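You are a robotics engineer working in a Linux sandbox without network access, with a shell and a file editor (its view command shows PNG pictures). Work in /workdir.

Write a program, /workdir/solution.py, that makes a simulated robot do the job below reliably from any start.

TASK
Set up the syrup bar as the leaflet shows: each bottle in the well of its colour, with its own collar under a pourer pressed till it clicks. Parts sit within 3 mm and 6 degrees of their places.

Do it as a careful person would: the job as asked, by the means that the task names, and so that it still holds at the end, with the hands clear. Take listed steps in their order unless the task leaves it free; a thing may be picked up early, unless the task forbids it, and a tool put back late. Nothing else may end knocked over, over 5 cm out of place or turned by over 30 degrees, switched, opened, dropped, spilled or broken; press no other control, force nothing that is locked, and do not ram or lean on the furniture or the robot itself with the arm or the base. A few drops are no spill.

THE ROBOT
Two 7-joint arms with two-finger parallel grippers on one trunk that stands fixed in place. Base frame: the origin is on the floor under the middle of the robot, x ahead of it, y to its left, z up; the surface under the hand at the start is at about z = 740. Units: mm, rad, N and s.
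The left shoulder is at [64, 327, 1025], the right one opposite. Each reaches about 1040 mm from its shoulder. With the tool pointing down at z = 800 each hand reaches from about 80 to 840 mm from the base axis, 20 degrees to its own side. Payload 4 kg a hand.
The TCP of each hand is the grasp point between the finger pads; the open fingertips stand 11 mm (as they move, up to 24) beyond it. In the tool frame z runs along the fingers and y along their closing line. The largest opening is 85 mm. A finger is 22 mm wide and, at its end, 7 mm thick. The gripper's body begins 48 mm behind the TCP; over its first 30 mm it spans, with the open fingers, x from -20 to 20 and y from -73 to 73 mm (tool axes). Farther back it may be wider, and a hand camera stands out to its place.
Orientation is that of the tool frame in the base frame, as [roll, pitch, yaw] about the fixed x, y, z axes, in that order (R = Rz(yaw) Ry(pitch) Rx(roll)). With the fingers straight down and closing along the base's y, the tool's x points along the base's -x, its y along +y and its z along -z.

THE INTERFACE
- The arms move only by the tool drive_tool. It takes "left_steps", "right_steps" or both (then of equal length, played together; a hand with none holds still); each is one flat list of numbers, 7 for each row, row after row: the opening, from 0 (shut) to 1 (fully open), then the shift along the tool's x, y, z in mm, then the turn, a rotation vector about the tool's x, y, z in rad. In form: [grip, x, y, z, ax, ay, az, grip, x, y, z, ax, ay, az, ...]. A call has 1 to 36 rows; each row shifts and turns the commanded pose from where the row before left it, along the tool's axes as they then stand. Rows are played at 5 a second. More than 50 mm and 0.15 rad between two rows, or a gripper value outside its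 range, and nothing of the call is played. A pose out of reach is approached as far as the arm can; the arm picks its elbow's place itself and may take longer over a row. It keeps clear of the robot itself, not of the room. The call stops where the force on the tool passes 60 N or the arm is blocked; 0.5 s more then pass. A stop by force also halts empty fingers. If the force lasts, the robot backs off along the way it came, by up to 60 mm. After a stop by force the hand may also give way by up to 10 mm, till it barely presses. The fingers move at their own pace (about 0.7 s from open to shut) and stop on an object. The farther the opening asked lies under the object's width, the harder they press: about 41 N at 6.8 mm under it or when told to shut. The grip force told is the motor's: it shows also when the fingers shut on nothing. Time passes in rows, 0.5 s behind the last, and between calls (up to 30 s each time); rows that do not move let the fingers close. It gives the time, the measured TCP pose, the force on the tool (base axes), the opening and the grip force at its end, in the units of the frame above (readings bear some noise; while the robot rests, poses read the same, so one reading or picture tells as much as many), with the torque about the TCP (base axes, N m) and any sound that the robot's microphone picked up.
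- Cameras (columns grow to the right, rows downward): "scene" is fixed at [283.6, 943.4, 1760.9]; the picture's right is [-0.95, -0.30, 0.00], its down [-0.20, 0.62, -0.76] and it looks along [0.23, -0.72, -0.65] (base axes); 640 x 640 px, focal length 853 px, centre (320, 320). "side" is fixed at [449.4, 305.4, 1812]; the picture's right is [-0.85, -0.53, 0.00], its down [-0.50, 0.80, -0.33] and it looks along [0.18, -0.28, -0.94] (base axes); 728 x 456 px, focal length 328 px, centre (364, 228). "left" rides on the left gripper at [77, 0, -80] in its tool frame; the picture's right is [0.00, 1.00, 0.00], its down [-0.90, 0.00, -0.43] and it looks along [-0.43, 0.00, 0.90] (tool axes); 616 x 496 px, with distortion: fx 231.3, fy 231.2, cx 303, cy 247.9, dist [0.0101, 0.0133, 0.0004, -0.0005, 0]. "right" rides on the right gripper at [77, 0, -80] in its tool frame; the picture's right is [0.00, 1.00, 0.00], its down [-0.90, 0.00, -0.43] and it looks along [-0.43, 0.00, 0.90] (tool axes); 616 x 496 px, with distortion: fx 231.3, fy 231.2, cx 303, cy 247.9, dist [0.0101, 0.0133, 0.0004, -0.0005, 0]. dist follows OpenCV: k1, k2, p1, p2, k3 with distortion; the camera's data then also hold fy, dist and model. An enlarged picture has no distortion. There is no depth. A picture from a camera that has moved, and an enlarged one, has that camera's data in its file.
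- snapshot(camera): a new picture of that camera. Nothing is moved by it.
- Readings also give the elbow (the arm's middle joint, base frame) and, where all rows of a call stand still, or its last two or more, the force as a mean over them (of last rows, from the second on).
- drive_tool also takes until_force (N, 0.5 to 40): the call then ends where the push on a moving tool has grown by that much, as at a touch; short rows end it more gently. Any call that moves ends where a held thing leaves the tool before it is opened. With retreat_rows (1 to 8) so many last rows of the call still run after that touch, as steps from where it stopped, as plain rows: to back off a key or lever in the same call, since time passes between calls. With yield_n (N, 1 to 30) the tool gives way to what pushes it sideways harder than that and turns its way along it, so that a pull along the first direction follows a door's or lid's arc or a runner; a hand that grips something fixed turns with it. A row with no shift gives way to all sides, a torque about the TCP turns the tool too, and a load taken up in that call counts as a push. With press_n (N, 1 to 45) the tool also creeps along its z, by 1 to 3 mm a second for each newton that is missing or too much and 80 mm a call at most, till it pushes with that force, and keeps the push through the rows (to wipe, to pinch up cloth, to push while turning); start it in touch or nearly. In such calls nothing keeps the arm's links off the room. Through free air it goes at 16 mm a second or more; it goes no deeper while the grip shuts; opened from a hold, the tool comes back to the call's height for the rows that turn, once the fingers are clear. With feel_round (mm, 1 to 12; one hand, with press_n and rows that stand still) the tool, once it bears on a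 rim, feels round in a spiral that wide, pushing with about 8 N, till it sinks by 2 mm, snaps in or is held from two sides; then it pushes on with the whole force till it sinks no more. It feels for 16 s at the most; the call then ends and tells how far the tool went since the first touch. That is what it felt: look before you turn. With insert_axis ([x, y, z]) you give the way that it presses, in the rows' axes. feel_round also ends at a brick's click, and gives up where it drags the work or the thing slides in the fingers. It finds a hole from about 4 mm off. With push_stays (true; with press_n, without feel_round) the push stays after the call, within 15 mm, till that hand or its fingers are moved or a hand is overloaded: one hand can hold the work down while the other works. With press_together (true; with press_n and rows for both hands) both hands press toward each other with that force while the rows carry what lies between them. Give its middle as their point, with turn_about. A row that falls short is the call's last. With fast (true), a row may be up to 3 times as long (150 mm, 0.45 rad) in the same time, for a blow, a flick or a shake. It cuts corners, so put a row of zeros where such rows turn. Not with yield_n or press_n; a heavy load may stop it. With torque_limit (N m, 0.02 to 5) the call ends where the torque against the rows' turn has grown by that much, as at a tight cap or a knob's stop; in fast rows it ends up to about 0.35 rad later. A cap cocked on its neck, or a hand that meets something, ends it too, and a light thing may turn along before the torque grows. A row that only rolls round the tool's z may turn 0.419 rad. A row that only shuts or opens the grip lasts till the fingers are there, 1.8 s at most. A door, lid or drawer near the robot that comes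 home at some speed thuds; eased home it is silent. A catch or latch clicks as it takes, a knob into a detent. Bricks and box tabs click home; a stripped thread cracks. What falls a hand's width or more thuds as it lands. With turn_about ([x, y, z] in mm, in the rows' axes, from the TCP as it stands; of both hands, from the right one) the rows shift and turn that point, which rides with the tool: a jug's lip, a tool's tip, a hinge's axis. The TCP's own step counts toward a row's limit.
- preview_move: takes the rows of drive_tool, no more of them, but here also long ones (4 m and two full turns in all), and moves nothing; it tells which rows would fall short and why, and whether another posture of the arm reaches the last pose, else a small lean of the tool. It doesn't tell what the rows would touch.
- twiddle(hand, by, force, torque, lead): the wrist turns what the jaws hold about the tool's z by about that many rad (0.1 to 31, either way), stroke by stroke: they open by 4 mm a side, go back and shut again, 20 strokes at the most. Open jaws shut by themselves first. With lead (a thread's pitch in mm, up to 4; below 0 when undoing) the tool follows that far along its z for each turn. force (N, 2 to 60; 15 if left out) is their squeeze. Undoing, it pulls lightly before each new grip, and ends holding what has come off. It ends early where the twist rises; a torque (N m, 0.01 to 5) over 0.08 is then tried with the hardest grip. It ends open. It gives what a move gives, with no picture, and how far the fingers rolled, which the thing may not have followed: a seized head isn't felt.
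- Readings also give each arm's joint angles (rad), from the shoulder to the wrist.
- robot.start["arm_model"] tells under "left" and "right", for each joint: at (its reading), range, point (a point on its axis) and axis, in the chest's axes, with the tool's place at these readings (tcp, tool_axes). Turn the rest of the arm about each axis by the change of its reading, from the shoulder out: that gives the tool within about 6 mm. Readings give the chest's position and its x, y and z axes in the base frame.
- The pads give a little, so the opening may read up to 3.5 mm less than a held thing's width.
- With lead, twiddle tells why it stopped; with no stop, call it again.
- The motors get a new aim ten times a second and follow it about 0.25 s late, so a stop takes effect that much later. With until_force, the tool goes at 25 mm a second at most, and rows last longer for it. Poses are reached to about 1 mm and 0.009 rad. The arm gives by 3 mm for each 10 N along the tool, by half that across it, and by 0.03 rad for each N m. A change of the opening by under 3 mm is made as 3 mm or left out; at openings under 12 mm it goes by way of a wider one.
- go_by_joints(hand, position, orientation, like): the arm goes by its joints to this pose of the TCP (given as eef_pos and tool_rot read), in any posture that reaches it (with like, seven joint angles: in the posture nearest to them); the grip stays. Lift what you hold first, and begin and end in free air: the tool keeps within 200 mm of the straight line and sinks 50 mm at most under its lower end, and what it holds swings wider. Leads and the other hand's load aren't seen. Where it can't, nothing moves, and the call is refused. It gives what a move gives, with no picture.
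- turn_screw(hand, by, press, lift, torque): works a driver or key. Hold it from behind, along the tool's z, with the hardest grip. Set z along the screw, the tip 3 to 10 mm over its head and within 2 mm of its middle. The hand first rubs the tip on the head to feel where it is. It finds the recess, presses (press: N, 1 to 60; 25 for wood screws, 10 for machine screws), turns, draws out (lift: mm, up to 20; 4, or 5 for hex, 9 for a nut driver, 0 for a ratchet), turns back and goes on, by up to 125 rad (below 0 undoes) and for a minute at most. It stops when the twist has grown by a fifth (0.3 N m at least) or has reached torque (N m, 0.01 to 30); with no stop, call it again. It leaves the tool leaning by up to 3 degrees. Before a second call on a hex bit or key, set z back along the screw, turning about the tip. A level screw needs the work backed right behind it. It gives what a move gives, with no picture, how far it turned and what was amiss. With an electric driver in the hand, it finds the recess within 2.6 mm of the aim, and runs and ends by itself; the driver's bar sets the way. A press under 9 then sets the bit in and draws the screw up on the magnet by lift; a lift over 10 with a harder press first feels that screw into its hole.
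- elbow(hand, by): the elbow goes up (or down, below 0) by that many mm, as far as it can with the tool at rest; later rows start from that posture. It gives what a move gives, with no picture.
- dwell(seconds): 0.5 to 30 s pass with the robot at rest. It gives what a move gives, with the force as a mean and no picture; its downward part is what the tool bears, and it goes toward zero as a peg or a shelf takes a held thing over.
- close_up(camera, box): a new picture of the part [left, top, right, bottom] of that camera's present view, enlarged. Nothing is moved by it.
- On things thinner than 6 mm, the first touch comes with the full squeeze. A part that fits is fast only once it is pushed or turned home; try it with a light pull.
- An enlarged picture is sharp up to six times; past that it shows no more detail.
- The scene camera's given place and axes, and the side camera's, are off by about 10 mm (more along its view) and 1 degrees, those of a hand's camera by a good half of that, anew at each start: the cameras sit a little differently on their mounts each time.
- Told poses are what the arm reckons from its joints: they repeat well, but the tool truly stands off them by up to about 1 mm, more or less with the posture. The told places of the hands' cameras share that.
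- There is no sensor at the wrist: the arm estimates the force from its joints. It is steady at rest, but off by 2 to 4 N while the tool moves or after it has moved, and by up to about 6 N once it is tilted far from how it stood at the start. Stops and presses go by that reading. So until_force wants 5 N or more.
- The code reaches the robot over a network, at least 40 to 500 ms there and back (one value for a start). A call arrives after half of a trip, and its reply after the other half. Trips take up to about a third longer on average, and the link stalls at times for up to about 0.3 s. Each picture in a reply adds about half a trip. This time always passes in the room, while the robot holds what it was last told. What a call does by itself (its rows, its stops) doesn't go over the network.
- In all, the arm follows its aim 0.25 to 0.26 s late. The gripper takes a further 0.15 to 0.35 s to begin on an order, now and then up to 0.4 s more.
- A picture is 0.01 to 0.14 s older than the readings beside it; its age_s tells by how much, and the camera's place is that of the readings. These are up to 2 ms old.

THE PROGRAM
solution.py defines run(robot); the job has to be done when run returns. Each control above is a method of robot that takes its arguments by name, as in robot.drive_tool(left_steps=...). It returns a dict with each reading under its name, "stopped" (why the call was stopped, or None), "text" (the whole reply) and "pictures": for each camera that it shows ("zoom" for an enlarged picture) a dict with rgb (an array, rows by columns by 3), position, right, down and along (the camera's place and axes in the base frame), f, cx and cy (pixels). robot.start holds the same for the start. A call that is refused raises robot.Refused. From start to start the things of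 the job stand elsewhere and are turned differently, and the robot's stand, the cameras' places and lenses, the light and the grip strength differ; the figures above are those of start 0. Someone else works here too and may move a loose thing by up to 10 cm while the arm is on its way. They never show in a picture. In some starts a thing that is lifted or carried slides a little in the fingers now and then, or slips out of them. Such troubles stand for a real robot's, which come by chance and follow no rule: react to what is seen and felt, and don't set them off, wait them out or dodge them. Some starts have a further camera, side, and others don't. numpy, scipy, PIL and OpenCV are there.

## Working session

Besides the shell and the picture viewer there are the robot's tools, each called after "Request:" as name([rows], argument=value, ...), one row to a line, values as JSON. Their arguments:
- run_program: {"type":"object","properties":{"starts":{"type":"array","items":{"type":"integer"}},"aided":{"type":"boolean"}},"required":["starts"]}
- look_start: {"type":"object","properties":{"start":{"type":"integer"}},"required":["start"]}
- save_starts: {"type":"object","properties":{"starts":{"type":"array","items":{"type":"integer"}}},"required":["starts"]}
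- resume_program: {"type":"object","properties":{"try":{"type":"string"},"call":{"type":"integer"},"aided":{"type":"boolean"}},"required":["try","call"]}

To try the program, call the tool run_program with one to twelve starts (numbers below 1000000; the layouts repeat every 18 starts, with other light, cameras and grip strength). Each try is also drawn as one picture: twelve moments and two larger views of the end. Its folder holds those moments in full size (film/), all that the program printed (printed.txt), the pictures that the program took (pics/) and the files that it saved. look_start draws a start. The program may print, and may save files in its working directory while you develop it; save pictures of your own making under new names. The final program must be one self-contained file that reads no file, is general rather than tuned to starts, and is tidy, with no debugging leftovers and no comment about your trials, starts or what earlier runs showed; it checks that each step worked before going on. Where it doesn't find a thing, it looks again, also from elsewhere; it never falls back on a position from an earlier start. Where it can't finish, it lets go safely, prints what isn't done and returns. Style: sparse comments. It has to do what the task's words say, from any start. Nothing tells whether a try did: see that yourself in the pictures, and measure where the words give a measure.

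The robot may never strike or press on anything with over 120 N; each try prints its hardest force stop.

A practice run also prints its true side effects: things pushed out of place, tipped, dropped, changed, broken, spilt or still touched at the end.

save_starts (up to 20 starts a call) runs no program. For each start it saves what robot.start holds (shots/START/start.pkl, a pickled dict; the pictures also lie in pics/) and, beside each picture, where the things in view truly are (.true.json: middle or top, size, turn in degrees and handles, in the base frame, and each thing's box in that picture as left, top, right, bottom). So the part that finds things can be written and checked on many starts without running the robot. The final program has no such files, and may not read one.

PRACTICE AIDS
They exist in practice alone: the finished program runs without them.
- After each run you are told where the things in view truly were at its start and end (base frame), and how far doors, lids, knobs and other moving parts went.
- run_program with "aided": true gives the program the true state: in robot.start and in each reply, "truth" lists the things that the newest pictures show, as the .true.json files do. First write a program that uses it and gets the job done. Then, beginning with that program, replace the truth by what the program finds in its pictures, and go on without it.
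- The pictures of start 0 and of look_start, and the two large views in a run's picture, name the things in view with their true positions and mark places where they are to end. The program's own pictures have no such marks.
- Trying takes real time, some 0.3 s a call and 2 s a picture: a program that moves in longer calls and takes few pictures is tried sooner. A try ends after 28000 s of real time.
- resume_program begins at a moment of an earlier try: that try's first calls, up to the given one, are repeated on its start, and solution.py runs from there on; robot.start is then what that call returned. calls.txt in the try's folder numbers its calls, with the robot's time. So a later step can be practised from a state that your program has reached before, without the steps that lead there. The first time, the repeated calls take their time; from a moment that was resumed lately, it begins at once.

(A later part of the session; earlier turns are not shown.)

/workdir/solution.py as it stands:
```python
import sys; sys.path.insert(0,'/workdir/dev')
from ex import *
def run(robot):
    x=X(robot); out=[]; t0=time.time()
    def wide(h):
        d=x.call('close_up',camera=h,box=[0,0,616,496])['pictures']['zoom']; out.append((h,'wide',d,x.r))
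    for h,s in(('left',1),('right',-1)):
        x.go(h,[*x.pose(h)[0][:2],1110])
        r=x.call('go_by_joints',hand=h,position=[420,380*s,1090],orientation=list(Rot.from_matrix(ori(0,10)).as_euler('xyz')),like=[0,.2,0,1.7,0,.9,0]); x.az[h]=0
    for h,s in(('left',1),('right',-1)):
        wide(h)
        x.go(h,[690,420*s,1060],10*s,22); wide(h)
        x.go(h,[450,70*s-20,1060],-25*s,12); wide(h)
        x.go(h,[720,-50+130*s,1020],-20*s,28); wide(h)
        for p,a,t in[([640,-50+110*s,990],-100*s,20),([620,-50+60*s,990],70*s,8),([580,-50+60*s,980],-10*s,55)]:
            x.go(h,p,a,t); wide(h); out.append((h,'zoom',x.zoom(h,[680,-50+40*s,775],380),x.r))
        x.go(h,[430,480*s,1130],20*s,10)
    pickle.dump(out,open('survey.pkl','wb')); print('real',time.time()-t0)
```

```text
truly, at the start (base frame, mm): red syrup bottle middle [458.0, 11.0, 814.0], turned 3.0 degrees; red collar middle [700.0, 290.0, 746.0], turned -112.0 degrees; yellow syrup bottle middle [806.0, 79.0, 814.0], turned 94.0 degrees; yellow collar middle [377.0, -177.0, 746.0], turned 125.0 degrees; green syrup bottle middle [533.0, 382.0, 814.0], turned 38.0 degrees; green collar middle [787.0, 343.0, 746.0], turned -120.0 degrees; purple syrup bottle middle [693.0, 427.0, 814.0], turned -3.0 degrees; purple collar middle [763.0, 254.0, 746.0], turned 31.0 degrees; blue syrup bottle middle [561.0, 186.0, 814.0], turned 23.0 degrees; blue collar middle [536.0, -274.0, 746.0], turned 108.0 degrees; white straw cup middle [820.0, -258.0, 800.0], turned -50.0 degrees; sign post middle [651.0, -428.0, 844.0], turned -92.0 degrees; sign post middle [717.0, -430.0, 844.0], turned -92.0 degrees; pink sign middle [585.0, -521.0, 765.0], turned -8.0 degrees; black pourer middle [800.0, 164.0,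 756.0], turned -47.0 degrees; black pourer middle [446.0, -194.0, 756.0], turned -85.0 degrees
truly, at the end (base frame, mm): red syrup bottle middle [458.0, 11.0, 814.0], turned 3.0 degrees; red collar middle [700.0, 290.0, 746.0], turned -112.0 degrees; yellow syrup bottle middle [806.0, 79.0, 814.0], turned 94.0 degrees; yellow collar middle [377.0, -177.0, 746.0], turned 125.0 degrees; green syrup bottle middle [533.0, 382.0, 814.0], turned 38.0 degrees; green collar middle [787.0, 343.0, 746.0], turned -120.0 degrees; purple syrup bottle middle [693.0, 427.0, 814.0], turned -3.0 degrees; purple collar middle [763.0, 254.0, 746.0], turned 31.0 degrees; blue syrup bottle middle [561.0, 186.0, 814.0], turned 23.0 degrees; blue collar middle [536.0, -274.0, 746.0], turned 108.0 degrees; white straw cup middle [820.0, -258.0, 800.0], turned -50.0 degrees; sign post middle [651.0, -428.0, 844.0], turned -92.0 degrees; sign post middle [717.0, -430.0, 844.0], turned -92.0 degrees; pink sign middle [585.0, -521.0, 765.0], turned -8.0 degrees; black pourer middle [800.0, 164.0, 756.0], turned -47.0 degrees; black pourer middle [446.0, -194.0, 756.0], turned -85.0 degrees
20.   80. 1020.] -20 28 err [0.7 1.7 0. ] [ 0.004 -0.001 -0.008] None [0.264, 0.658, -0.195, 1.136, 0.185, 0.873, -0.133] F [-0.4, -0.9, -1.1] gap 85.2 0.0 []
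12 left [640.  60. 990.] -100 20 err [ 0.2  0.6 -0.6] [-0.     0.002 -0.   ] None [0.026, 0.911, -0.707, 0.831, 0.208, 1.424, 1.248] F [0.7, -0.7, 0.2] gap 85.2 0.1 []
14 zoom left [680, -10, 775] 2.21 times; it has an f, cx and cy of its own
15 left [620.  10. 990.] 70 8 err [-0.6  0.1  1.8] [-0.004 -0.002 -0.   ] None [0.625, 0.934, 0.168, 0.564, 0.002, 1.672, -1.745] F [0.3, 0.2, -0.8] gap 85.2 0.1 []
17 zoom left [680, -10, 775] 2.20 times; it has an f, cx and cy of its own
18 left [580.  10. 980.] -10 55 err [-0.2  0.1 -1.3] [-0.003  0.002  0.005] None [1.628, 0.86, 1.367, 2.026, 1.196, -0.354, -1.972] F [-0.9, -0.6, -2.3] gap 85.2 0.1 []
20 zoom left [680, -10, 775] 2.35 times; it has an f, cx and cy of its own
21 left [ 430.  480. 1130.] 20 10 err [-0.3  0.1  0.9] [-0.002 -0.006  0.   ] None [0.286, 0.077, 0.757, 1.539, -0.077, 1.379, 0.124] F [1.2, -1.4, -0.2] gap 85.2 0.0 []
23 right [ 690. -420. 1060.] -10 22 err [ 0.2 -0.9  0.8] [-0.003  0.    -0.   ] None [-0.169, 0.522, -0.058, 1.183, 0.058, 1.054, -0.068] F [0.7, -1.0, -1.6] gap 85.2 0.1 []
25 right [ 450.  -90. 1060.] 25 12 err [0.6 0.9 0.2] [-0.     0.004  0.003] None [0.307, 0.23, -0.332, 1.587, 0.126, 1.129, -0.232] F [-0.2, -2.5, -3.3] gap 85.2 0.1 []
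27 right [ 720. -180. 1020.] 20 28 err [ 0.3 -0.7 -0.8] [ 0.     0.    -0.003] None [0.051, 0.597, -0.244, 1.255, 0.105, 0.82, 0.079] F [0.6, -2.8, -1.0] gap 85.2 0.0 []
29 right [ 640. -160.  990.] 100 20 err [-0.2  0.9  0.7] [-0.003  0.003 -0.001] None [-0.173, 0.86, -0.724, 0.946, 0.18, 1.417, 1.389] F [0.4, -1.5, -0.5] gap 85.2 0.0 []
31 zoom right [680, -90, 775] 2.22 times; it has an f, cx and cy of its own
32 right [ 620. -110.  990.] -70 8 err [-0.1  0.1 -0.3] [-0.004  0.002  0.001] None [0.508, 0.768, 0.155, 0.904, 0.033, 1.487, -1.623] F [0.1, -0.7, -0.7] gap 85.2 0.0 []
34 zoom right [680, -90, 775] 2.19 times; it has an f, cx and cy of its own
35 right [ 580. -110.  980.] 10 55 err [0.5 0.  0. ] [0.003 0.    0.004] None [0.679, 0.358, 0.136, 2.196, 2.417, 0.421, -2.728] F [-0.2, -2.6, -1.9] gap 85.2 0.1 []
37 zoom right [680, -90, 775] 2.35 times; it has an f, cx and cy of its own
38 right [ 430. -480. 1130.] -20 10 err [-0.8  1.1  1.6] [ 0.002  0.005 -0.002] None [0.003, 0.063, 0.435, 1.541, -0.044, 1.367, 0.086] F [1.5, -1.0, -1.8] gap 85.2 0.1 []
real 55.73752784729004

start 8: the program ran to its end; ended at 67 s after 38 calls; force stops 0; side effects: none; picture: runs/006_start8/film.png
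truly, at the start (base frame, mm): red syrup bottle middle [723.0, 260.0, 814.0], turned 156.0 degrees; red collar middle [534.0, 30.0, 746.0], turned 109.0 degrees; yellow syrup bottle middle [784.0, 85.0, 814.0], turned -153.0 degrees; yellow collar middle [830.0, -46.0, 746.0], turned 114.0 degrees; green syrup bottle middle [604.0, 252.0, 814.0], turned -128.0 degrees; green collar middle [459.0, -11.0, 746.0], turned -84.0 degrees; purple syrup bottle middle [721.0, 184.0, 814.0], turned -3.0 degrees; purple collar middle [803.0, 227.0, 746.0], turned 24.0 degrees; blue syrup bottle middle [732.0, 392.0, 814.0], turned 6.0 degrees; blue collar middle [430.0, -236.0, 746.0], turned -9.0 degrees; white straw cup middle [798.0, -275.0, 800.0], turned 85.0 degrees; sign post middle [507.0, -427.0, 844.0], turned -56.0 degrees; sign post middle [561.0, -390.0, 844.0], turned -56.0 degrees; pink sign middle [657.0, -590.0, 765.0], turned -178.0 degrees; black pourer middle [460.0, 116.0, 756.0], turned 104.0 degrees; black pourer middle [592.0, -53.0, 756.0], turned -40.0 degrees
truly, at the end (base frame, mm): red syrup bottle middle [723.0, 260.0, 814.0], turned 156.0 degrees; red collar middle [534.0, 30.0, 746.0], turned 109.0 degrees; yellow syrup bottle middle [784.0, 85.0, 814.0], turned -153.0 degrees; yellow collar middle [830.0, -46.0, 746.0], turned 114.0 degrees; green syrup bottle middle [604.0, 252.0, 814.0], turned -128.0 degrees; green collar middle [459.0, -11.0, 746.0], turned -84.0 degrees; purple syrup bottle middle [721.0, 184.0, 814.0], turned -3.0 degrees; purple collar middle [803.0, 227.0, 746.0], turned 24.0 degrees; blue syrup bottle middle [732.0, 392.0, 814.0], turned 6.0 degrees; blue collar middle [430.0, -236.0, 746.0], turned -9.0 degrees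; white straw cup middle [798.0, -275.0, 800.0], turned 85.0 degrees; sign post middle [507.0, -427.0, 844.0], turned -56.0 degrees; sign post middle [561.0, -390.0, 844.0], turned -56.0 degrees; pink sign middle [657.0, -590.0, 765.0], turned -178.0 degrees; black pourer middle [460.0, 116.0, 756.0], turned 104.0 degrees; black pourer middle [592.0, -53.0, 756.0], turned -40.0 degrees
 []
10 left [ 720.   80. 1020.] -20 28 err [0.5 1.1 0.4] [-0.001  0.003 -0.002] None [0.257, 0.656, -0.206, 1.138, 0.19, 0.869, -0.129] F [0.9, 0.4, -1.0] gap 85.2 0.2 []
12 left [640.  60. 990.] -100 20 err [-0.3 -0.3  0.5] [0.001 0.002 0.001] None [0.023, 0.911, -0.719, 0.833, 0.216, 1.422, 1.241] F [1.0, 1.3, -0.6] gap 85.2 0.1 []
14 zoom left [680, -10, 775] 2.23 times; it has an f, cx and cy of its own
15 left [620.  10. 990.] 70 8 err [-0.2  0.5 -0.8] [ 0.002  0.003 -0.005] None [0.623, 0.942, 0.155, 0.552, 0.014, 1.681, -1.754] F [0.4, 0.7, -0.4] gap 85.2 0.0 []
17 zoom left [680, -10, 775] 2.19 times; it has an f, cx and cy of its own
18 left [580.  10. 980.] -10 55 err [-0.4 -0.5  0.7] [-0.001 -0.002 -0.001] None [1.618, 0.819, 1.321, 2.021, 1.19, -0.302, -1.948] F [-0.1, 0.8, -2.2] gap 85.2 0.0 []
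20 zoom left [680, -10, 775] 2.35 times; it has an f, cx and cy of its own
21 left [ 430.  480. 1130.] 20 10 err [ 0.8  1.1 -0.7] [-0.007  0.     0.002] None [-0.044, 0.072, 0.396, 1.538, -0.051, 1.365, 0.096] F [-0.6, -0.2, -1.4] gap 85.2 0.0 []
23 right [ 690. -420. 1060.] -10 22 err [-0.1 -0.5 -0.1] [ 0.004  0.    -0.   ] None [-0.169, 0.522, -0.052, 1.187, 0.045, 1.049, -0.061] F [1.4, 1.3, -1.2] gap 85.2 0.0 []
25 right [ 450.  -90. 1060.] 25 12 err [ 0.4  1.  -0.2] [-0.003  0.002  0.005] None [0.319, 0.232, -0.321, 1.585, 0.127, 1.133, -0.236] F [1.4, 0.0, 2.0] gap 85.2 0.0 []
27 right [ 720. -180. 1020.] 20 28 err [ 0.5  0.1 -0.5] [-0.002  0.    -0.003] None [0.058, 0.595, -0.236, 1.255, 0.101, 0.819, 0.08] F [0.8, -1.3, -0.9] gap 85.2 0.0 []
29 right [ 640. -160.  990.] 100 20 err [0.1 0.2 0.5] [0.003 0.002 0.   ] None [-0.168, 0.866, -0.719, 0.932, 0.178, 1.431, 1.393] F [2.9, -0.3, 1.5] gap 85.2 0.0 []
31 zoom right [680, -90, 775] 2.22 times; it has an f, cx and cy of its own
32 right [ 620. -110.  990.] -70 8 err [-0.1  0.5 -1.1] [0.    0.001 0.001] None [0.525, 0.766, 0.197, 0.913, 0.005, 1.478, -1.607] F [0.1, -2.5, 1.4] gap 85.2 0.1 []
34 zoom right [680, -90, 775] 2.18 times; it has an f, cx and cy of its own
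35 right [ 580. -110.  980.] 10 55 err [-0.1 -0.1  1.4] [0.003 0.002 0.   ] None [1.513, 0.819, 1.494, 2.222, 1.007, -0.613, -1.593] F [1.0, -0.4, -1.8] gap 85.2 0.1 []
37 zoom right [680, -90, 775] 2.36 times; it has an f, cx and cy of its own
38 right [ 430. -480. 1130.] -20 10 err [0.  0.3 0.7] [ 0.001  0.001 -0.003] None [0.829, 0.368, 1.73, 1.553, 2.686, -1.492, -2.602] F [1.8, 0.9, -0.6] gap 85.2 0.1 []
real 53.29019021987915
```

```bash
cd /workdir; sed -i 's/\[580,-50+60\*s,980\],-10\*s,55/[660,-50+60*s,980],-55*s,42/; s/^    x=X(robot); out=\[\]; t0=time.time()/    sys.stdout=open("log.txt","w"); x=X(robot); out=[]; t0=time.time()/' solution.py; echo "    sys.stdout.flush()" >> solution.py; grep -n "42\|stdout" solution.py
```

```text
4:    sys.stdout=open("log.txt","w"); x=X(robot); out=[]; t0=time.time()
9:        r=x.call('go_by_joints',hand=h,position=[420,380*s,1090],orientation=list(Rot.from_matrix(ori(0,10)).as_euler('xyz')),like=[0,.2,0,1.7,0,.9,0]); x.az[h]=0
12:        x.go(h,[690,420*s,1060],10*s,22); wide(h)
15:        for p,a,t in[([640,-50+110*s,990],-100*s,20),([620,-50+60*s,990],70*s,8),([660,-50+60*s,980],-55*s,42)]:
19:    sys.stdout.flush()
```

Request:
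run_program(starts=[9,10,11,12,13,14,15,16,17])

```text
start 9: the program ran to its end; ended at 66 s after 38 calls; force stops 0; side effects: none; picture: runs/007_start9/film.png
truly, at the start (base frame, mm): red syrup bottle middle [639.0, 340.0, 814.0], turned -55.0 degrees; red collar middle [822.0, -149.0, 746.0], turned 180.0 degrees; yellow syrup bottle middle [780.0, 97.0, 814.0], turned 86.0 degrees; yellow collar middle [415.0, 99.0, 746.0], turned 167.0 degrees; green syrup bottle middle [762.0, 385.0, 814.0], turned 123.0 degrees; green collar middle [481.0, 33.0, 746.0], turned 120.0 degrees; purple syrup bottle middle [541.0, -146.0, 814.0], turned 166.0 degrees; purple collar middle [558.0, 9.0, 746.0], turned 63.0 degrees; blue syrup bottle middle [819.0, 178.0, 814.0], turned -11.0 degrees; blue collar middle [520.0, 96.0, 746.0], turned -94.0 degrees; white straw cup middle [548.0, -271.0, 800.0], turned -153.0 degrees; sign post middle [540.0, -484.0, 844.0], turned -92.0 degrees; sign post middle [606.0, -485.0, 844.0], turned -92.0 degrees; pink sign middle [706.0, -403.0, 765.0], turned 6.0 degrees; black pourer middle [565.0, 188.0, 756.0], turned 104.0 degrees; black pourer middle [795.0, -38.0, 756.0], turned -38.0 degrees
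truly, at the end (base frame, mm): red syrup bottle middle [639.0, 340.0, 814.0], turned -55.0 degrees; red collar middle [822.0, -149.0, 746.0], turned 180.0 degrees; yellow syrup bottle middle [780.0, 97.0, 814.0], turned 86.0 degrees; yellow collar middle [415.0, 99.0, 746.0], turned 167.0 degrees; green syrup bottle middle [762.0, 385.0, 814.0], turned 123.0 degrees; green collar middle [481.0, 33.0, 746.0], turned 120.0 degrees; purple syrup bottle middle [541.0, -146.0, 814.0], turned 166.0 degrees; purple collar middle [558.0, 9.0, 746.0], turned 63.0 degrees; blue syrup bottle middle [819.0, 178.0, 814.0], turned -11.0 degrees; blue collar middle [520.0, 96.0, 746.0], turned -94.0 degrees; white straw cup middle [548.0, -271.0, 800.0], turned -153.0 degrees; sign post middle [540.0, -484.0, 844.0], turned -92.0 degrees; sign post middle [606.0, -485.0, 844.0], turned -92.0 degrees; pink sign middle [706.0, -403.0, 765.0], turned 6.0 degrees; black pourer middle [565.0, 188.0, 756.0], turned 104.0 degrees; black pourer middle [795.0, -38.0, 756.0], turned -38.0 degrees

start 10: the program ran to its end; ended at 71 s after 38 calls; force stops 0; side effects: none; picture: runs/007_start10/film.png
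truly, at the start (base frame, mm): red syrup bottle middle [559.0, 303.0, 814.0], turned -61.0 degrees; red collar middle [498.0, 188.0, 746.0], turned 70.0 degrees; yellow syrup bottle middle [805.0, 127.0, 814.0], turned -105.0 degrees; yellow collar middle [798.0, -125.0, 746.0], turned 108.0 degrees; green syrup bottle middle [731.0, 337.0, 814.0], turned 6.0 degrees; green collar middle [875.0, 267.0, 746.0], turned 110.0 degrees; purple syrup bottle middle [795.0, 19.0, 814.0], turned 42.0 degrees; purple collar middle [775.0, 261.0, 746.0], turned -115.0 degrees; blue syrup bottle middle [583.0, 215.0, 814.0], turned -56.0 degrees; blue collar middle [478.0, 37.0, 746.0], turned 133.0 degrees; white straw cup middle [778.0, -223.0, 800.0], turned -174.0 degrees; sign post middle [642.0, -527.0, 844.0], turned -70.0 degrees; sign post middle [704.0, -505.0, 844.0], turned -70.0 degrees; pink sign middle [522.0, -338.0, 765.0], turned -32.0 degrees; black pourer middle [358.0, 17.0, 756.0], turned 31.0 degrees; black pourer middle [479.0, -156.0, 756.0], turned -100.0 degrees
truly, at the end (base frame, mm): red syrup bottle middle [559.0, 303.0, 814.0], turned -61.0 degrees; red collar middle [498.0, 188.0, 746.0], turned 70.0 degrees; yellow syrup bottle middle [805.0, 127.0, 814.0], turned -105.0 degrees; yellow collar middle [798.0, -125.0, 746.0], turned 108.0 degrees; green syrup bottle middle [731.0, 337.0, 814.0], turned 6.0 degrees; green collar middle [875.0, 267.0, 746.0], turned 110.0 degrees; purple syrup bottle middle [795.0, 19.0, 814.0], turned 42.0 degrees; purple collar middle [775.0, 261.0, 746.0], turned -115.0 degrees; blue syrup bottle middle [583.0, 215.0, 814.0], turned -56.0 degrees; blue collar middle [478.0, 37.0, 746.0], turned 133.0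 degrees; white straw cup middle [778.0, -223.0, 800.0], turned -174.0 degrees; sign post middle [642.0, -527.0, 844.0], turned -70.0 degrees; sign post middle [704.0, -505.0, 844.0], turned -70.0 degrees; pink sign middle [522.0, -338.0, 765.0], turned -32.0 degrees; black pourer middle [358.0, 17.0, 756.0], turned 31.0 degrees; black pourer middle [479.0, -156.0, 756.0], turned -100.0 degrees

start 11: the program ran to its end; ended at 71 s after 38 calls; force stops 0; side effects: none; picture: runs/007_start11/film.png
truly, at the start (base frame, mm): red syrup bottle middle [509.0, 148.0, 814.0], turned -88.0 degrees; red collar middle [493.0, -191.0, 746.0], turned -119.0 degrees; yellow syrup bottle middle [627.0, 465.0, 814.0], turned -115.0 degrees; yellow collar middle [790.0, -228.0, 746.0], turned 92.0 degrees; green syrup bottle middle [765.0, 364.0, 814.0], turned -63.0 degrees; green collar middle [372.0, -70.0, 746.0], turned -167.0 degrees; purple syrup bottle middle [393.0, 236.0, 814.0], turned 127.0 degrees; purple collar middle [524.0, -33.0, 746.0], turned 97.0 degrees; blue syrup bottle middle [642.0, 300.0, 814.0], turned 59.0 degrees; blue collar middle [397.0, 84.0, 746.0], turned -180.0 degrees; white straw cup middle [714.0, -302.0, 800.0], turned -85.0 degrees; sign post middle [616.0, -420.0, 844.0], turned -79.0 degrees; sign post middle [681.0, -407.0, 844.0], turned -79.0 degrees; pink sign middle [477.0, -326.0, 765.0], turned -178.0 degrees; black pourer middle [891.0, 219.0, 756.0], turned 178.0 degrees; black pourer middle [384.0, 341.0, 756.0], turned 22.0 degrees
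truly, at the end (base frame, mm): red syrup bottle middle [509.0, 148.0, 814.0], turned -88.0 degrees; red collar middle [493.0, -191.0, 746.0], turned -119.0 degrees; yellow syrup bottle middle [627.0, 465.0, 814.0], turned -115.0 degrees; yellow collar middle [790.0, -228.0, 746.0], turned 92.0 degrees; green syrup bottle middle [765.0, 364.0, 814.0], turned -63.0 degrees; green collar middle [372.0, -70.0, 746.0], turned -167.0 degrees; purple syrup bottle middle [393.0, 236.0, 814.0], turned 127.0 degrees; purple collar middle [524.0, -33.0, 746.0], turned 97.0 degrees; blue syrup bottle middle [642.0, 300.0, 814.0], turned 59.0 degrees; blue collar middle [397.0, 84.0, 746.0], turned -180.0 degrees; white straw cup middle [714.0, -302.0, 800.0], turned -85.0 degrees; sign post middle [616.0, -420.0, 844.0], turned -79.0 degrees; sign post middle [681.0, -407.0, 844.0], turned -79.0 degrees; pink sign middle [477.0, -326.0, 765.0], turned -178.0 degrees; black pourer middle [891.0, 219.0, 756.0], turned 178.0 degrees; black pourer middle [384.0, 341.0, 756.0], turned 22.0 degrees

start 12: the program ran to its end; ended at 73 s after 38 calls; force stops 0; side effects: none; picture: runs/007_start12/film.png
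truly, at the start (base frame, mm): red syrup bottle middle [633.0, 311.0, 814.0], turned -151.0 degrees; red collar middle [541.0, 269.0, 746.0], turned 131.0 degrees; yellow syrup bottle middle [593.0, 161.0, 814.0], turned 169.0 degrees; yellow collar middle [549.0, -364.0, 746.0], turned 115.0 degrees; green syrup bottle middle [749.0, 416.0, 814.0], turned -30.0 degrees; green collar middle [528.0, 106.0, 746.0], turned -97.0 degrees; purple syrup bottle middle [812.0, 17.0, 814.0], turned -11.0 degrees; purple collar middle [800.0, 125.0, 746.0], turned -122.0 degrees; blue syrup bottle middle [748.0, 260.0, 814.0], turned 131.0 degrees; blue collar middle [360.0, 19.0, 746.0], turned 86.0 degrees; white straw cup middle [531.0, -176.0, 800.0], turned 103.0 degrees; sign post middle [631.0, -398.0, 844.0], turned -85.0 degrees; sign post middle [697.0, -393.0, 844.0], turned -85.0 degrees; pink sign middle [815.0, -193.0, 765.0], turned 78.0 degrees; black pourer middle [471.0, 18.0, 756.0], turned -139.0 degrees; black pourer middle [598.0, 58.0, 756.0], turned 67.0 degrees
truly, at the end (base frame, mm): red syrup bottle middle [633.0, 311.0, 814.0], turned -151.0 degrees; red collar middle [541.0, 269.0, 746.0], turned 131.0 degrees; yellow syrup bottle middle [593.0, 161.0, 814.0], turned 169.0 degrees; yellow collar middle [549.0, -364.0, 746.0], turned 115.0 degrees; green syrup bottle middle [749.0, 416.0, 814.0], turned -30.0 degrees; green collar middle [528.0, 106.0, 746.0], turned -97.0 degrees; purple syrup bottle middle [812.0, 17.0, 814.0], turned -11.0 degrees; purple collar middle [800.0, 125.0, 746.0], turned -122.0 degrees; blue syrup bottle middle [748.0, 260.0, 814.0], turned 131.0 degrees; blue collar middle [360.0, 19.0, 746.0], turned 86.0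 degrees; white straw cup middle [531.0, -176.0, 800.0], turned 103.0 degrees; sign post middle [631.0, -398.0, 844.0], turned -85.0 degrees; sign post middle [697.0, -393.0, 844.0], turned -85.0 degrees; pink sign middle [815.0, -193.0, 765.0], turned 78.0 degrees; black pourer middle [471.0, 18.0, 756.0], turned -139.0 degrees; black pourer middle [598.0, 58.0, 756.0], turned 67.0 degrees

start 13: the program ran to its end; ended at 72 s after 38 calls; force stops 0; side effects: none; picture: runs/007_start13/film.png
truly, at the start (base frame, mm): red syrup bottle middle [702.0, 270.0, 814.0], turned 32.0 degrees; red collar middle [466.0, -117.0, 746.0], turned -79.0 degrees; yellow syrup bottle middle [628.0, 384.0, 814.0], turned -122.0 degrees; yellow collar middle [556.0, 92.0, 746.0], turned -87.0 degrees; green syrup bottle middle [835.0, 383.0, 814.0], turned 40.0 degrees; green collar middle [830.0, 231.0, 746.0], turned -22.0 degrees; purple syrup bottle middle [815.0, 140.0, 814.0], turned 7.0 degrees; purple collar middle [615.0, 220.0, 746.0], turned 84.0 degrees; blue syrup bottle middle [477.0, -25.0, 814.0], turned 101.0 degrees; blue collar middle [593.0, -14.0, 746.0], turned 99.0 degrees; white straw cup middle [467.0, -191.0, 800.0], turned 1.0 degrees; sign post middle [626.0, -451.0, 844.0], turned -113.0 degrees; sign post middle [687.0, -477.0, 844.0], turned -113.0 degrees; pink sign middle [798.0, -310.0, 765.0], turned 73.0 degrees; black pourer middle [525.0, 155.0, 756.0], turned 138.0 degrees; black pourer middle [456.0, 179.0, 756.0], turned -21.0 degrees
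truly, at the end (base frame, mm): red syrup bottle middle [702.0, 270.0, 814.0], turned 32.0 degrees; red collar middle [466.0, -117.0, 746.0], turned -79.0 degrees; yellow syrup bottle middle [628.0, 384.0, 814.0], turned -122.0 degrees; yellow collar middle [556.0, 92.0, 746.0], turned -87.0 degrees; green syrup bottle middle [835.0, 383.0, 814.0], turned 40.0 degrees; green collar middle [830.0, 231.0, 746.0], turned -22.0 degrees; purple syrup bottle middle [815.0, 140.0, 814.0], turned 7.0 degrees; purple collar middle [615.0, 220.0, 746.0], turned 84.0 degrees; blue syrup bottle middle [477.0, -25.0, 814.0], turned 101.0 degrees; blue collar middle [593.0, -14.0, 746.0], turned 99.0 degrees; white straw cup middle [467.0, -191.0, 800.0], turned 1.0 degrees; sign post middle [626.0, -451.0, 844.0], turned -113.0 degrees; sign post middle [687.0, -477.0, 844.0], turned -113.0 degrees; pink sign middle [798.0, -310.0, 765.0], turned 73.0 degrees; black pourer middle [525.0, 155.0, 756.0], turned 138.0 degrees; black pourer middle [456.0, 179.0, 756.0], turned -21.0 degrees

start 14: the program ran to its end; ended at 71 s after 38 calls; force stops 0; side effects: none; picture: runs/007_start14/film.png
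truly, at the start (base frame, mm): red syrup bottle middle [423.0, 109.0, 814.0], turned -54.0 degrees; red collar middle [559.0, 269.0, 746.0], turned -107.0 degrees; yellow syrup bottle middle [732.0, 247.0, 814.0], turned -92.0 degrees; yellow collar middle [599.0, -233.0, 746.0], turned 121.0 degrees; green syrup bottle middle [821.0, 236.0, 814.0], turned -174.0 degrees; green collar middle [574.0, -149.0, 746.0], turned 42.0 degrees; purple syrup bottle middle [575.0, 361.0, 814.0], turned 178.0 degrees; purple collar middle [549.0, 191.0, 746.0], turned 151.0 degrees; blue syrup bottle middle [661.0, 425.0, 814.0], turned 120.0 degrees; blue collar middle [466.0, 261.0, 746.0], turned -116.0 degrees; white straw cup middle [784.0, -38.0, 800.0], turned 113.0 degrees; sign post middle [538.0, -421.0, 844.0], turned -108.0 degrees; sign post middle [601.0, -441.0, 844.0], turned -108.0 degrees; pink sign middle [774.0, -327.0, 765.0], turned -90.0 degrees; black pourer middle [511.0, -85.0, 756.0], turned 18.0 degrees; black pourer middle [418.0, -153.0, 756.0], turned 37.0 degrees
truly, at the end (base frame, mm): red syrup bottle middle [423.0, 109.0, 814.0], turned -54.0 degrees; red collar middle [559.0, 269.0, 746.0], turned -107.0 degrees; yellow syrup bottle middle [732.0, 247.0, 814.0], turned -92.0 degrees; yellow collar middle [599.0, -233.0, 746.0], turned 121.0 degrees; green syrup bottle middle [821.0, 236.0, 814.0], turned -174.0 degrees; green collar middle [574.0, -149.0, 746.0], turned 42.0 degrees; purple syrup bottle middle [575.0, 361.0, 814.0], turned 178.0 degrees; purple collar middle [549.0, 191.0, 746.0], turned 151.0 degrees; blue syrup bottle middle [661.0, 425.0, 814.0], turned 120.0 degrees; blue collar middle [466.0, 261.0, 746.0],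 turned -116.0 degrees; white straw cup middle [784.0, -38.0, 800.0], turned 113.0 degrees; sign post middle [538.0, -421.0, 844.0], turned -108.0 degrees; sign post middle [601.0, -441.0, 844.0], turned -108.0 degrees; pink sign middle [774.0, -327.0, 765.0], turned -90.0 degrees; black pourer middle [511.0, -85.0, 756.0], turned 18.0 degrees; black pourer middle [418.0, -153.0, 756.0], turned 37.0 degrees

start 15: the program ran to its end; ended at 68 s after 38 calls; force stops 0; side effects: none; picture: runs/007_start15/film.png
truly, at the start (base frame, mm): red syrup bottle middle [584.0, 285.0, 814.0], turned 16.0 degrees; red collar middle [821.0, 73.0, 746.0], turned -145.0 degrees; yellow syrup bottle middle [780.0, -21.0, 814.0], turned 6.0 degrees; yellow collar middle [554.0, -177.0, 746.0], turned 55.0 degrees; green syrup bottle middle [810.0, 295.0, 814.0], turned 41.0 degrees; green collar middle [426.0, 40.0, 746.0], turned 176.0 degrees; purple syrup bottle middle [665.0, 213.0, 814.0], turned 150.0 degrees; purple collar middle [447.0, -143.0, 746.0], turned 142.0 degrees; blue syrup bottle middle [500.0, 333.0, 814.0], turned -54.0 degrees; blue collar middle [398.0, -70.0, 746.0], turned 164.0 degrees; white straw cup middle [832.0, -239.0, 800.0], turned -117.0 degrees; sign post middle [614.0, -484.0, 844.0], turned -63.0 degrees; sign post middle [673.0, -454.0, 844.0], turned -63.0 degrees; pink sign middle [521.0, -366.0, 765.0], turned 4.0 degrees; black pourer middle [546.0, 116.0, 756.0], turned 153.0 degrees; black pourer middle [504.0, -4.0, 756.0], turned 179.0 degrees
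truly, at the end (base frame, mm): red syrup bottle middle [584.0, 285.0, 814.0], turned 16.0 degrees; red collar middle [821.0, 73.0, 746.0], turned -145.0 degrees; yellow syrup bottle middle [780.0, -21.0, 814.0], turned 6.0 degrees; yellow collar middle [554.0, -177.0, 746.0], turned 55.0 degrees; green syrup bottle middle [810.0, 295.0, 814.0], turned 41.0 degrees; green collar middle [426.0, 40.0, 746.0], turned 176.0 degrees; purple syrup bottle middle [665.0, 213.0, 814.0], turned 150.0 degrees; purple collar middle [447.0, -143.0, 746.0], turned 142.0 degrees; blue syrup bottle middle [500.0, 333.0, 814.0], turned -54.0 degrees; blue collar middle [398.0, -70.0, 746.0], turned 164.0 degrees; white straw cup middle [832.0, -239.0, 800.0], turned -117.0 degrees; sign post middle [614.0, -484.0, 844.0], turned -63.0 degrees; sign post middle [673.0, -454.0, 844.0], turned -63.0 degrees; pink sign middle [521.0, -366.0, 765.0], turned 4.0 degrees; black pourer middle [546.0, 116.0, 756.0], turned 153.0 degrees; black pourer middle [504.0, -4.0, 756.0], turned 179.0 degrees

start 16: the program ran to its end; ended at 67 s after 38 calls; force stops 0; side effects: none; picture: runs/007_start16/film.png
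truly, at the start (base frame, mm): red syrup bottle middle [471.0, 224.0, 814.0], turned -57.0 degrees; red collar middle [735.0, 253.0, 746.0], turned 98.0 degrees; yellow syrup bottle middle [579.0, 303.0, 814.0], turned -75.0 degrees; yellow collar middle [829.0, -78.0, 746.0], turned -75.0 degrees; green syrup bottle middle [818.0, 254.0, 814.0], turned 97.0 degrees; green collar middle [650.0, 248.0, 746.0], turned -1.0 degrees; purple syrup bottle middle [794.0, 357.0, 814.0], turned 34.0 degrees; purple collar middle [485.0, 76.0, 746.0], turned 13.0 degrees; blue syrup bottle middle [680.0, 395.0, 814.0], turned -136.0 degrees; blue collar middle [539.0, -265.0, 746.0], turned -98.0 degrees; white straw cup middle [404.0, -110.0, 800.0], turned 123.0 degrees; sign post middle [691.0, -477.0, 844.0], turned -72.0 degrees; sign post middle [753.0, -457.0, 844.0], turned -72.0 degrees; pink sign middle [612.0, -345.0, 765.0], turned -7.0 degrees; black pourer middle [524.0, 147.0, 756.0], turned 6.0 degrees; black pourer middle [480.0, 3.0, 756.0], turned -132.0 degrees
truly, at the end (base frame, mm): red syrup bottle middle [471.0, 224.0, 814.0], turned -57.0 degrees; red collar middle [735.0, 253.0, 746.0], turned 98.0 degrees; yellow syrup bottle middle [579.0, 303.0, 814.0], turned -75.0 degrees; yellow collar middle [829.0, -78.0, 746.0], turned -75.0 degrees; green syrup bottle middle [818.0, 254.0, 814.0], turned 97.0 degrees; green collar middle [650.0, 248.0, 746.0], turned -1.0 degrees; purple syrup bottle middle [794.0, 357.0, 814.0], turned 34.0 degrees; purple collar middle [485.0, 76.0, 746.0], turned 13.0 degrees; blue syrup bottle middle [680.0, 395.0, 814.0], turned -136.0 degrees; blue collar middle [539.0, -265.0, 746.0], turned -98.0 degrees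; white straw cup middle [404.0, -110.0, 800.0], turned 123.0 degrees; sign post middle [691.0, -477.0, 844.0], turned -72.0 degrees; sign post middle [753.0, -457.0, 844.0], turned -72.0 degrees; pink sign middle [612.0, -345.0, 765.0], turned -7.0 degrees; black pourer middle [524.0, 147.0, 756.0], turned 6.0 degrees; black pourer middle [480.0, 3.0, 756.0], turned -132.0 degrees

start 17: the program ran to its end; ended at 68 s after 38 calls; force stops 0; side effects: none; picture: runs/007_start17/film.png
truly, at the start (base frame, mm): red syrup bottle middle [638.0, 376.0, 814.0], turned -169.0 degrees; red collar middle [372.0, -88.0, 746.0], turned 126.0 degrees; yellow syrup bottle middle [826.0, 111.0, 814.0], turned 82.0 degrees; yellow collar middle [451.0, 11.0, 746.0], turned -104.0 degrees; green syrup bottle middle [659.0, 500.0, 814.0], turned 45.0 degrees; green collar middle [943.0, 255.0, 746.0], turned -93.0 degrees; purple syrup bottle middle [782.0, 234.0, 814.0], turned 32.0 degrees; purple collar middle [531.0, -52.0, 746.0], turned -97.0 degrees; blue syrup bottle middle [439.0, 355.0, 814.0], turned 122.0 degrees; blue collar middle [541.0, 287.0, 746.0], turned -155.0 degrees; white straw cup middle [455.0, -115.0, 800.0], turned 57.0 degrees; sign post middle [689.0, -394.0, 844.0], turned -59.0 degrees; sign post middle [746.0, -360.0, 844.0], turned -59.0 degrees; pink sign middle [814.0, -118.0, 765.0], turned 100.0 degrees; black pourer middle [601.0, -71.0, 756.0], turned 68.0 degrees; black pourer middle [458.0, 72.0, 756.0], turned -12.0 degrees
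truly, at the end (base frame, mm): red syrup bottle middle [638.0, 376.0, 814.0], turned -169.0 degrees; red collar middle [372.0, -88.0, 746.0], turned 126.0 degrees; yellow syrup bottle middle [826.0, 111.0, 814.0], turned 82.0 degrees; yellow collar middle [451.0, 11.0, 746.0], turned -104.0 degrees; green syrup bottle middle [659.0, 500.0, 814.0], turned 45.0 degrees; green collar middle [943.0, 255.0, 746.0], turned -93.0 degrees; purple syrup bottle middle [782.0, 234.0, 814.0], turned 32.0 degrees; purple collar middle [531.0, -52.0, 746.0], turned -97.0 degrees; blue syrup bottle middle [439.0, 355.0, 814.0], turned 122.0 degrees; blue collar middle [541.0, 287.0, 746.0], turned -155.0 degrees; white straw cup middle [455.0, -115.0, 800.0], turned 57.0 degrees; sign post middle [689.0, -394.0, 844.0], turned -59.0 degrees; sign post middle [746.0, -360.0, 844.0], turned -59.0 degrees; pink sign middle [814.0, -118.0, 765.0], turned 100.0 degrees; black pourer middle [601.0, -71.0, 756.0], turned 68.0 degrees; black pourer middle [458.0, 72.0, 756.0], turned -12.0 degrees
```

```bash
cd /workdir; grep -h "^18 \|^21 \|^35 \|^38 " runs/007_start{9,11,13}/log.txt | cut -c1-150; python3 - <<'E'
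import pickle,numpy as np
from PIL import Image
o=pickle.load(open('runs/007_start12/survey.pkl','rb'))
ims=[d['rgb'] for h,k,d,r in o if k=='wide']
print(ims[0].shape,{k:v for k,v in o[0][2].items() if k!='rgb'})
sel=[ims[i] for i in(0,1,2,3,7,8,9,10,13)]
Image.fromarray(np.vstack([np.hstack(sel[i*3:i*3+3]) for i in range(3)])).save('v/m.png')
E
```

```text
18 left [660.  10. 980.] -55 42 err [ 0.6 -0.1 -0.2] [ 0.     0.003 -0.002] None [-0.157, 0.744, -0.805, 1.504, 0.237, 0.433, 0.45] F [-1.1, 0.7, 0.8]
21 left [ 430.  480. 1130.] 20 10 err [0.  0.5 0.8] [-0.002 -0.002  0.004] None [-0.681, 0.089, -0.314, 1.513, 0.021, 1.372, 0.023] F [0.2, -0.3, -0.2
35 right [ 660. -110.  980.] 55 42 err [ 0.5 -0.3  0. ] [ 0.002 -0.005 -0.002] None [-0.436, 0.757, -0.942, 1.571, 0.206, 0.494, 0.637] F [-1.6, 0.2, 
38 right [ 430. -480. 1130.] -20 10 err [-0.8 -0.2 -1.4] [0.003 0.001 0.002] None [-0.82, 0.094, -0.469, 1.522, 0.04, 1.36, 0.0] F [1.1, 1.0, -0.4] ga
18 left [660.  10. 980.] -55 42 err [ 0.  -0.1  1.4] [0.002 0.004 0.002] None [-0.11, 0.707, -0.705, 1.506, 0.058, 0.428, 0.597] F [-2.6, -1.6, 0.2] g
21 left [ 430.  480. 1130.] 20 10 err [0.4 0.3 1.6] [ 0.002 -0.006  0.002] None [-0.476, 0.082, -0.093, 1.513, 0.002, 1.375, 0.038] F [0.2, -2.3, 0.1]
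35 right [ 660. -110.  980.] 55 42 err [0.1 0.2 0.3] [-0.002  0.007 -0.002] None [-0.463, 0.778, -0.991, 1.581, 0.284, 0.482, 0.576] F [-1.3, 1.6, 1.8
38 right [ 430. -480. 1130.] -20 10 err [0.4 1.  1.7] [-0.007  0.    -0.   ] None [-0.874, 0.103, -0.55, 1.508, 0.065, 1.372, -0.024] F [0.7, 1.0, -0.
18 left [660.  10. 980.] -55 42 err [1.  0.3 0.5] [ 0.    -0.    -0.002] None [-0.159, 0.745, -0.813, 1.501, 0.257, 0.44, 0.433] F [-1.1, -1.7, 0.3] g
21 left [ 430.  480. 1130.] 20 10 err [-1.3  0.  -0.1] [-0.001  0.001  0.   ] None [-0.684, 0.084, -0.318, 1.524, 0.023, 1.363, 0.017] F [-0.5, -0.5, 
35 right [ 660. -110.  980.] 55 42 err [-0.2 -0.8 -0.4] [-0.002  0.002  0.004] None [-0.457, 0.771, -0.981, 1.581, 0.269, 0.485, 0.581] F [-0.1, -0.8,
38 right [ 430. -480. 1130.] -20 10 err [-0.1 -0.1  0.5] [ 0.001  0.003 -0.003] None [-0.871, 0.099, -0.532, 1.513, 0.052, 1.365, -0.007] F [-0.8, 0.0
(500, 616, 3) {'position': array([ 482.4,  380.8, 1182.3]), 'right': array([ 3.e-04, -1.e+00, -2.e-03]), 'down': array([-9.637e-01, -8.000e-04,  2.669e-01]), 'along': array([-0.2669,  0.0018, -0.9637]), 'f': 239.6, 'cx': 305.7, 'cy': 250.4, 'age_s': 0.083}
```

View /workdir/v/m.png

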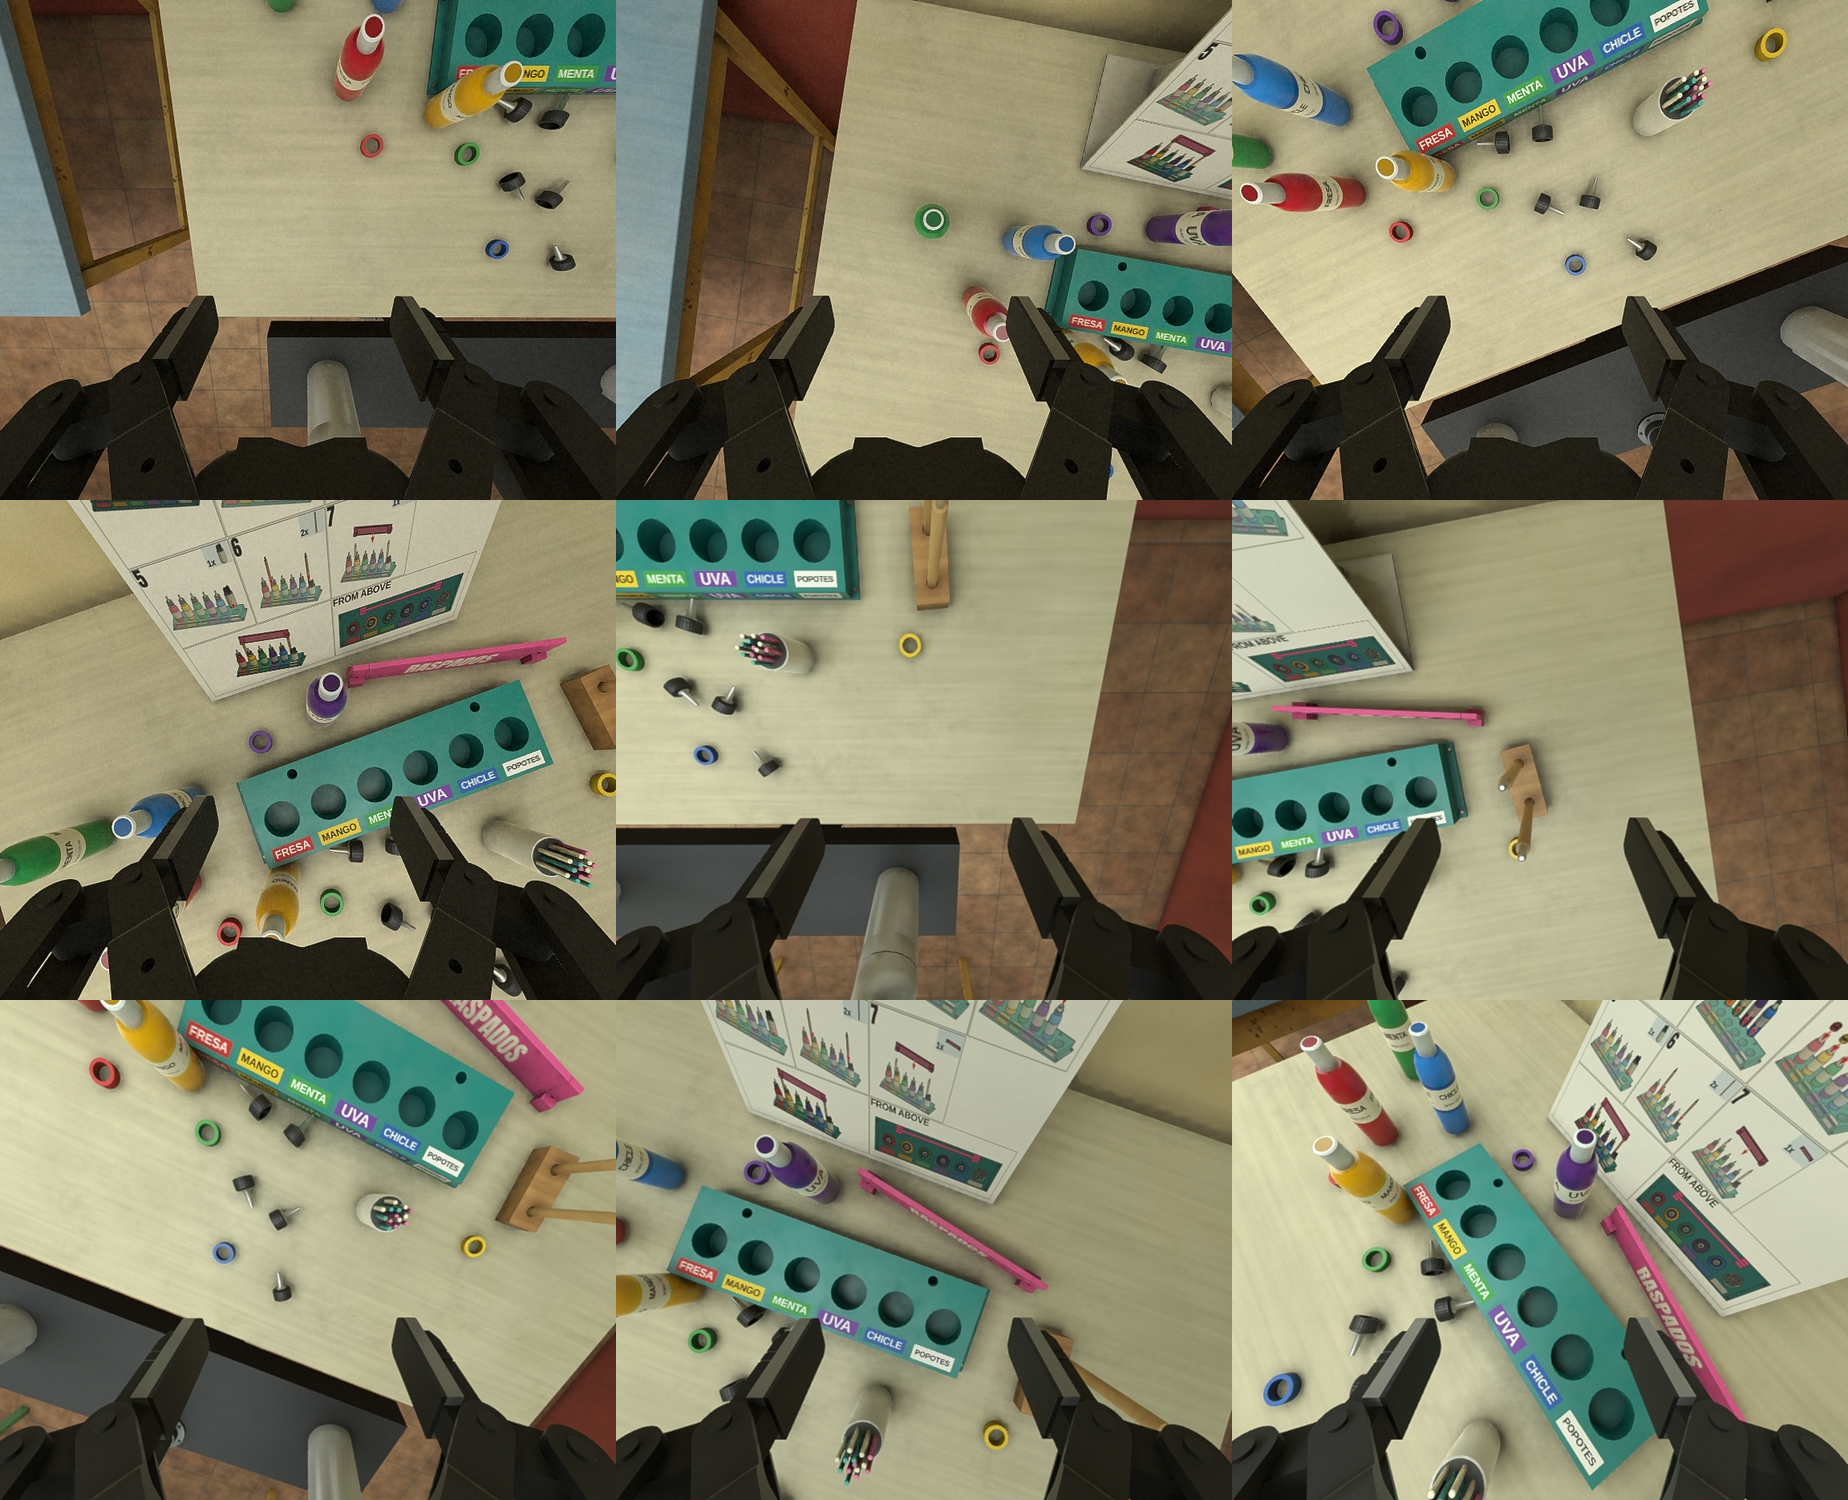

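Request:
save_starts(starts=[18,19,20,21,22,23,24,25,26,27,1000,1001,5002,77003,123456,999999])

```text
shots/18: start.pkl, pics/000_scene.true.json, pics/000_right.true.json, pics/000_left.true.json, pics/000_side.true.json
shots/19: start.pkl, pics/000_scene.true.json, pics/000_right.true.json, pics/000_left.true.json, pics/000_side.true.json
shots/20: start.pkl, pics/000_scene.true.json, pics/000_right.true.json, pics/000_left.true.json, pics/000_side.true.json
shots/21: start.pkl, pics/000_scene.true.json, pics/000_right.true.json, pics/000_left.true.json, pics/000_side.true.json
shots/22: start.pkl, pics/000_scene.true.json, pics/000_right.true.json, pics/000_left.true.json, pics/000_side.true.json
shots/23: start.pkl, pics/000_scene.true.json, pics/000_right.true.json, pics/000_left.true.json, pics/000_side.true.json
shots/24: start.pkl, pics/000_scene.true.json, pics/000_right.true.json, pics/000_left.true.json, pics/000_side.true.json
shots/25: start.pkl, pics/000_scene.true.json, pics/000_right.true.json, pics/000_left.true.json, pics/000_side.true.json
shots/26: start.pkl, pics/000_scene.true.json, pics/000_right.true.json, pics/000_left.true.json, pics/000_side.true.json
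shots/27: start.pkl, pics/000_scene.true.json, pics/000_right.true.json, pics/000_left.true.json, pics/000_side.true.json
shots/1000: start.pkl, pics/000_scene.true.json, pics/000_right.true.json, pics/000_left.true.json, pics/000_side.true.json
shots/1001: start.pkl, pics/000_scene.true.json, pics/000_right.true.json, pics/000_left.true.json, pics/000_side.true.json
shots/5002: start.pkl, pics/000_scene.true.json, pics/000_right.true.json, pics/000_left.true.json, pics/000_side.true.json
shots/77003: start.pkl, pics/000_scene.true.json, pics/000_right.true.json, pics/000_left.true.json, pics/000_side.true.json
shots/123456: start.pkl, pics/000_scene.true.json, pics/000_right.true.json, pics/000_left.true.json, pics/000_side.true.json
shots/999999: start.pkl, pics/000_scene.true.json, pics/000_right.true.json, pics/000_left.true.json, pics/000_side.true.json
```

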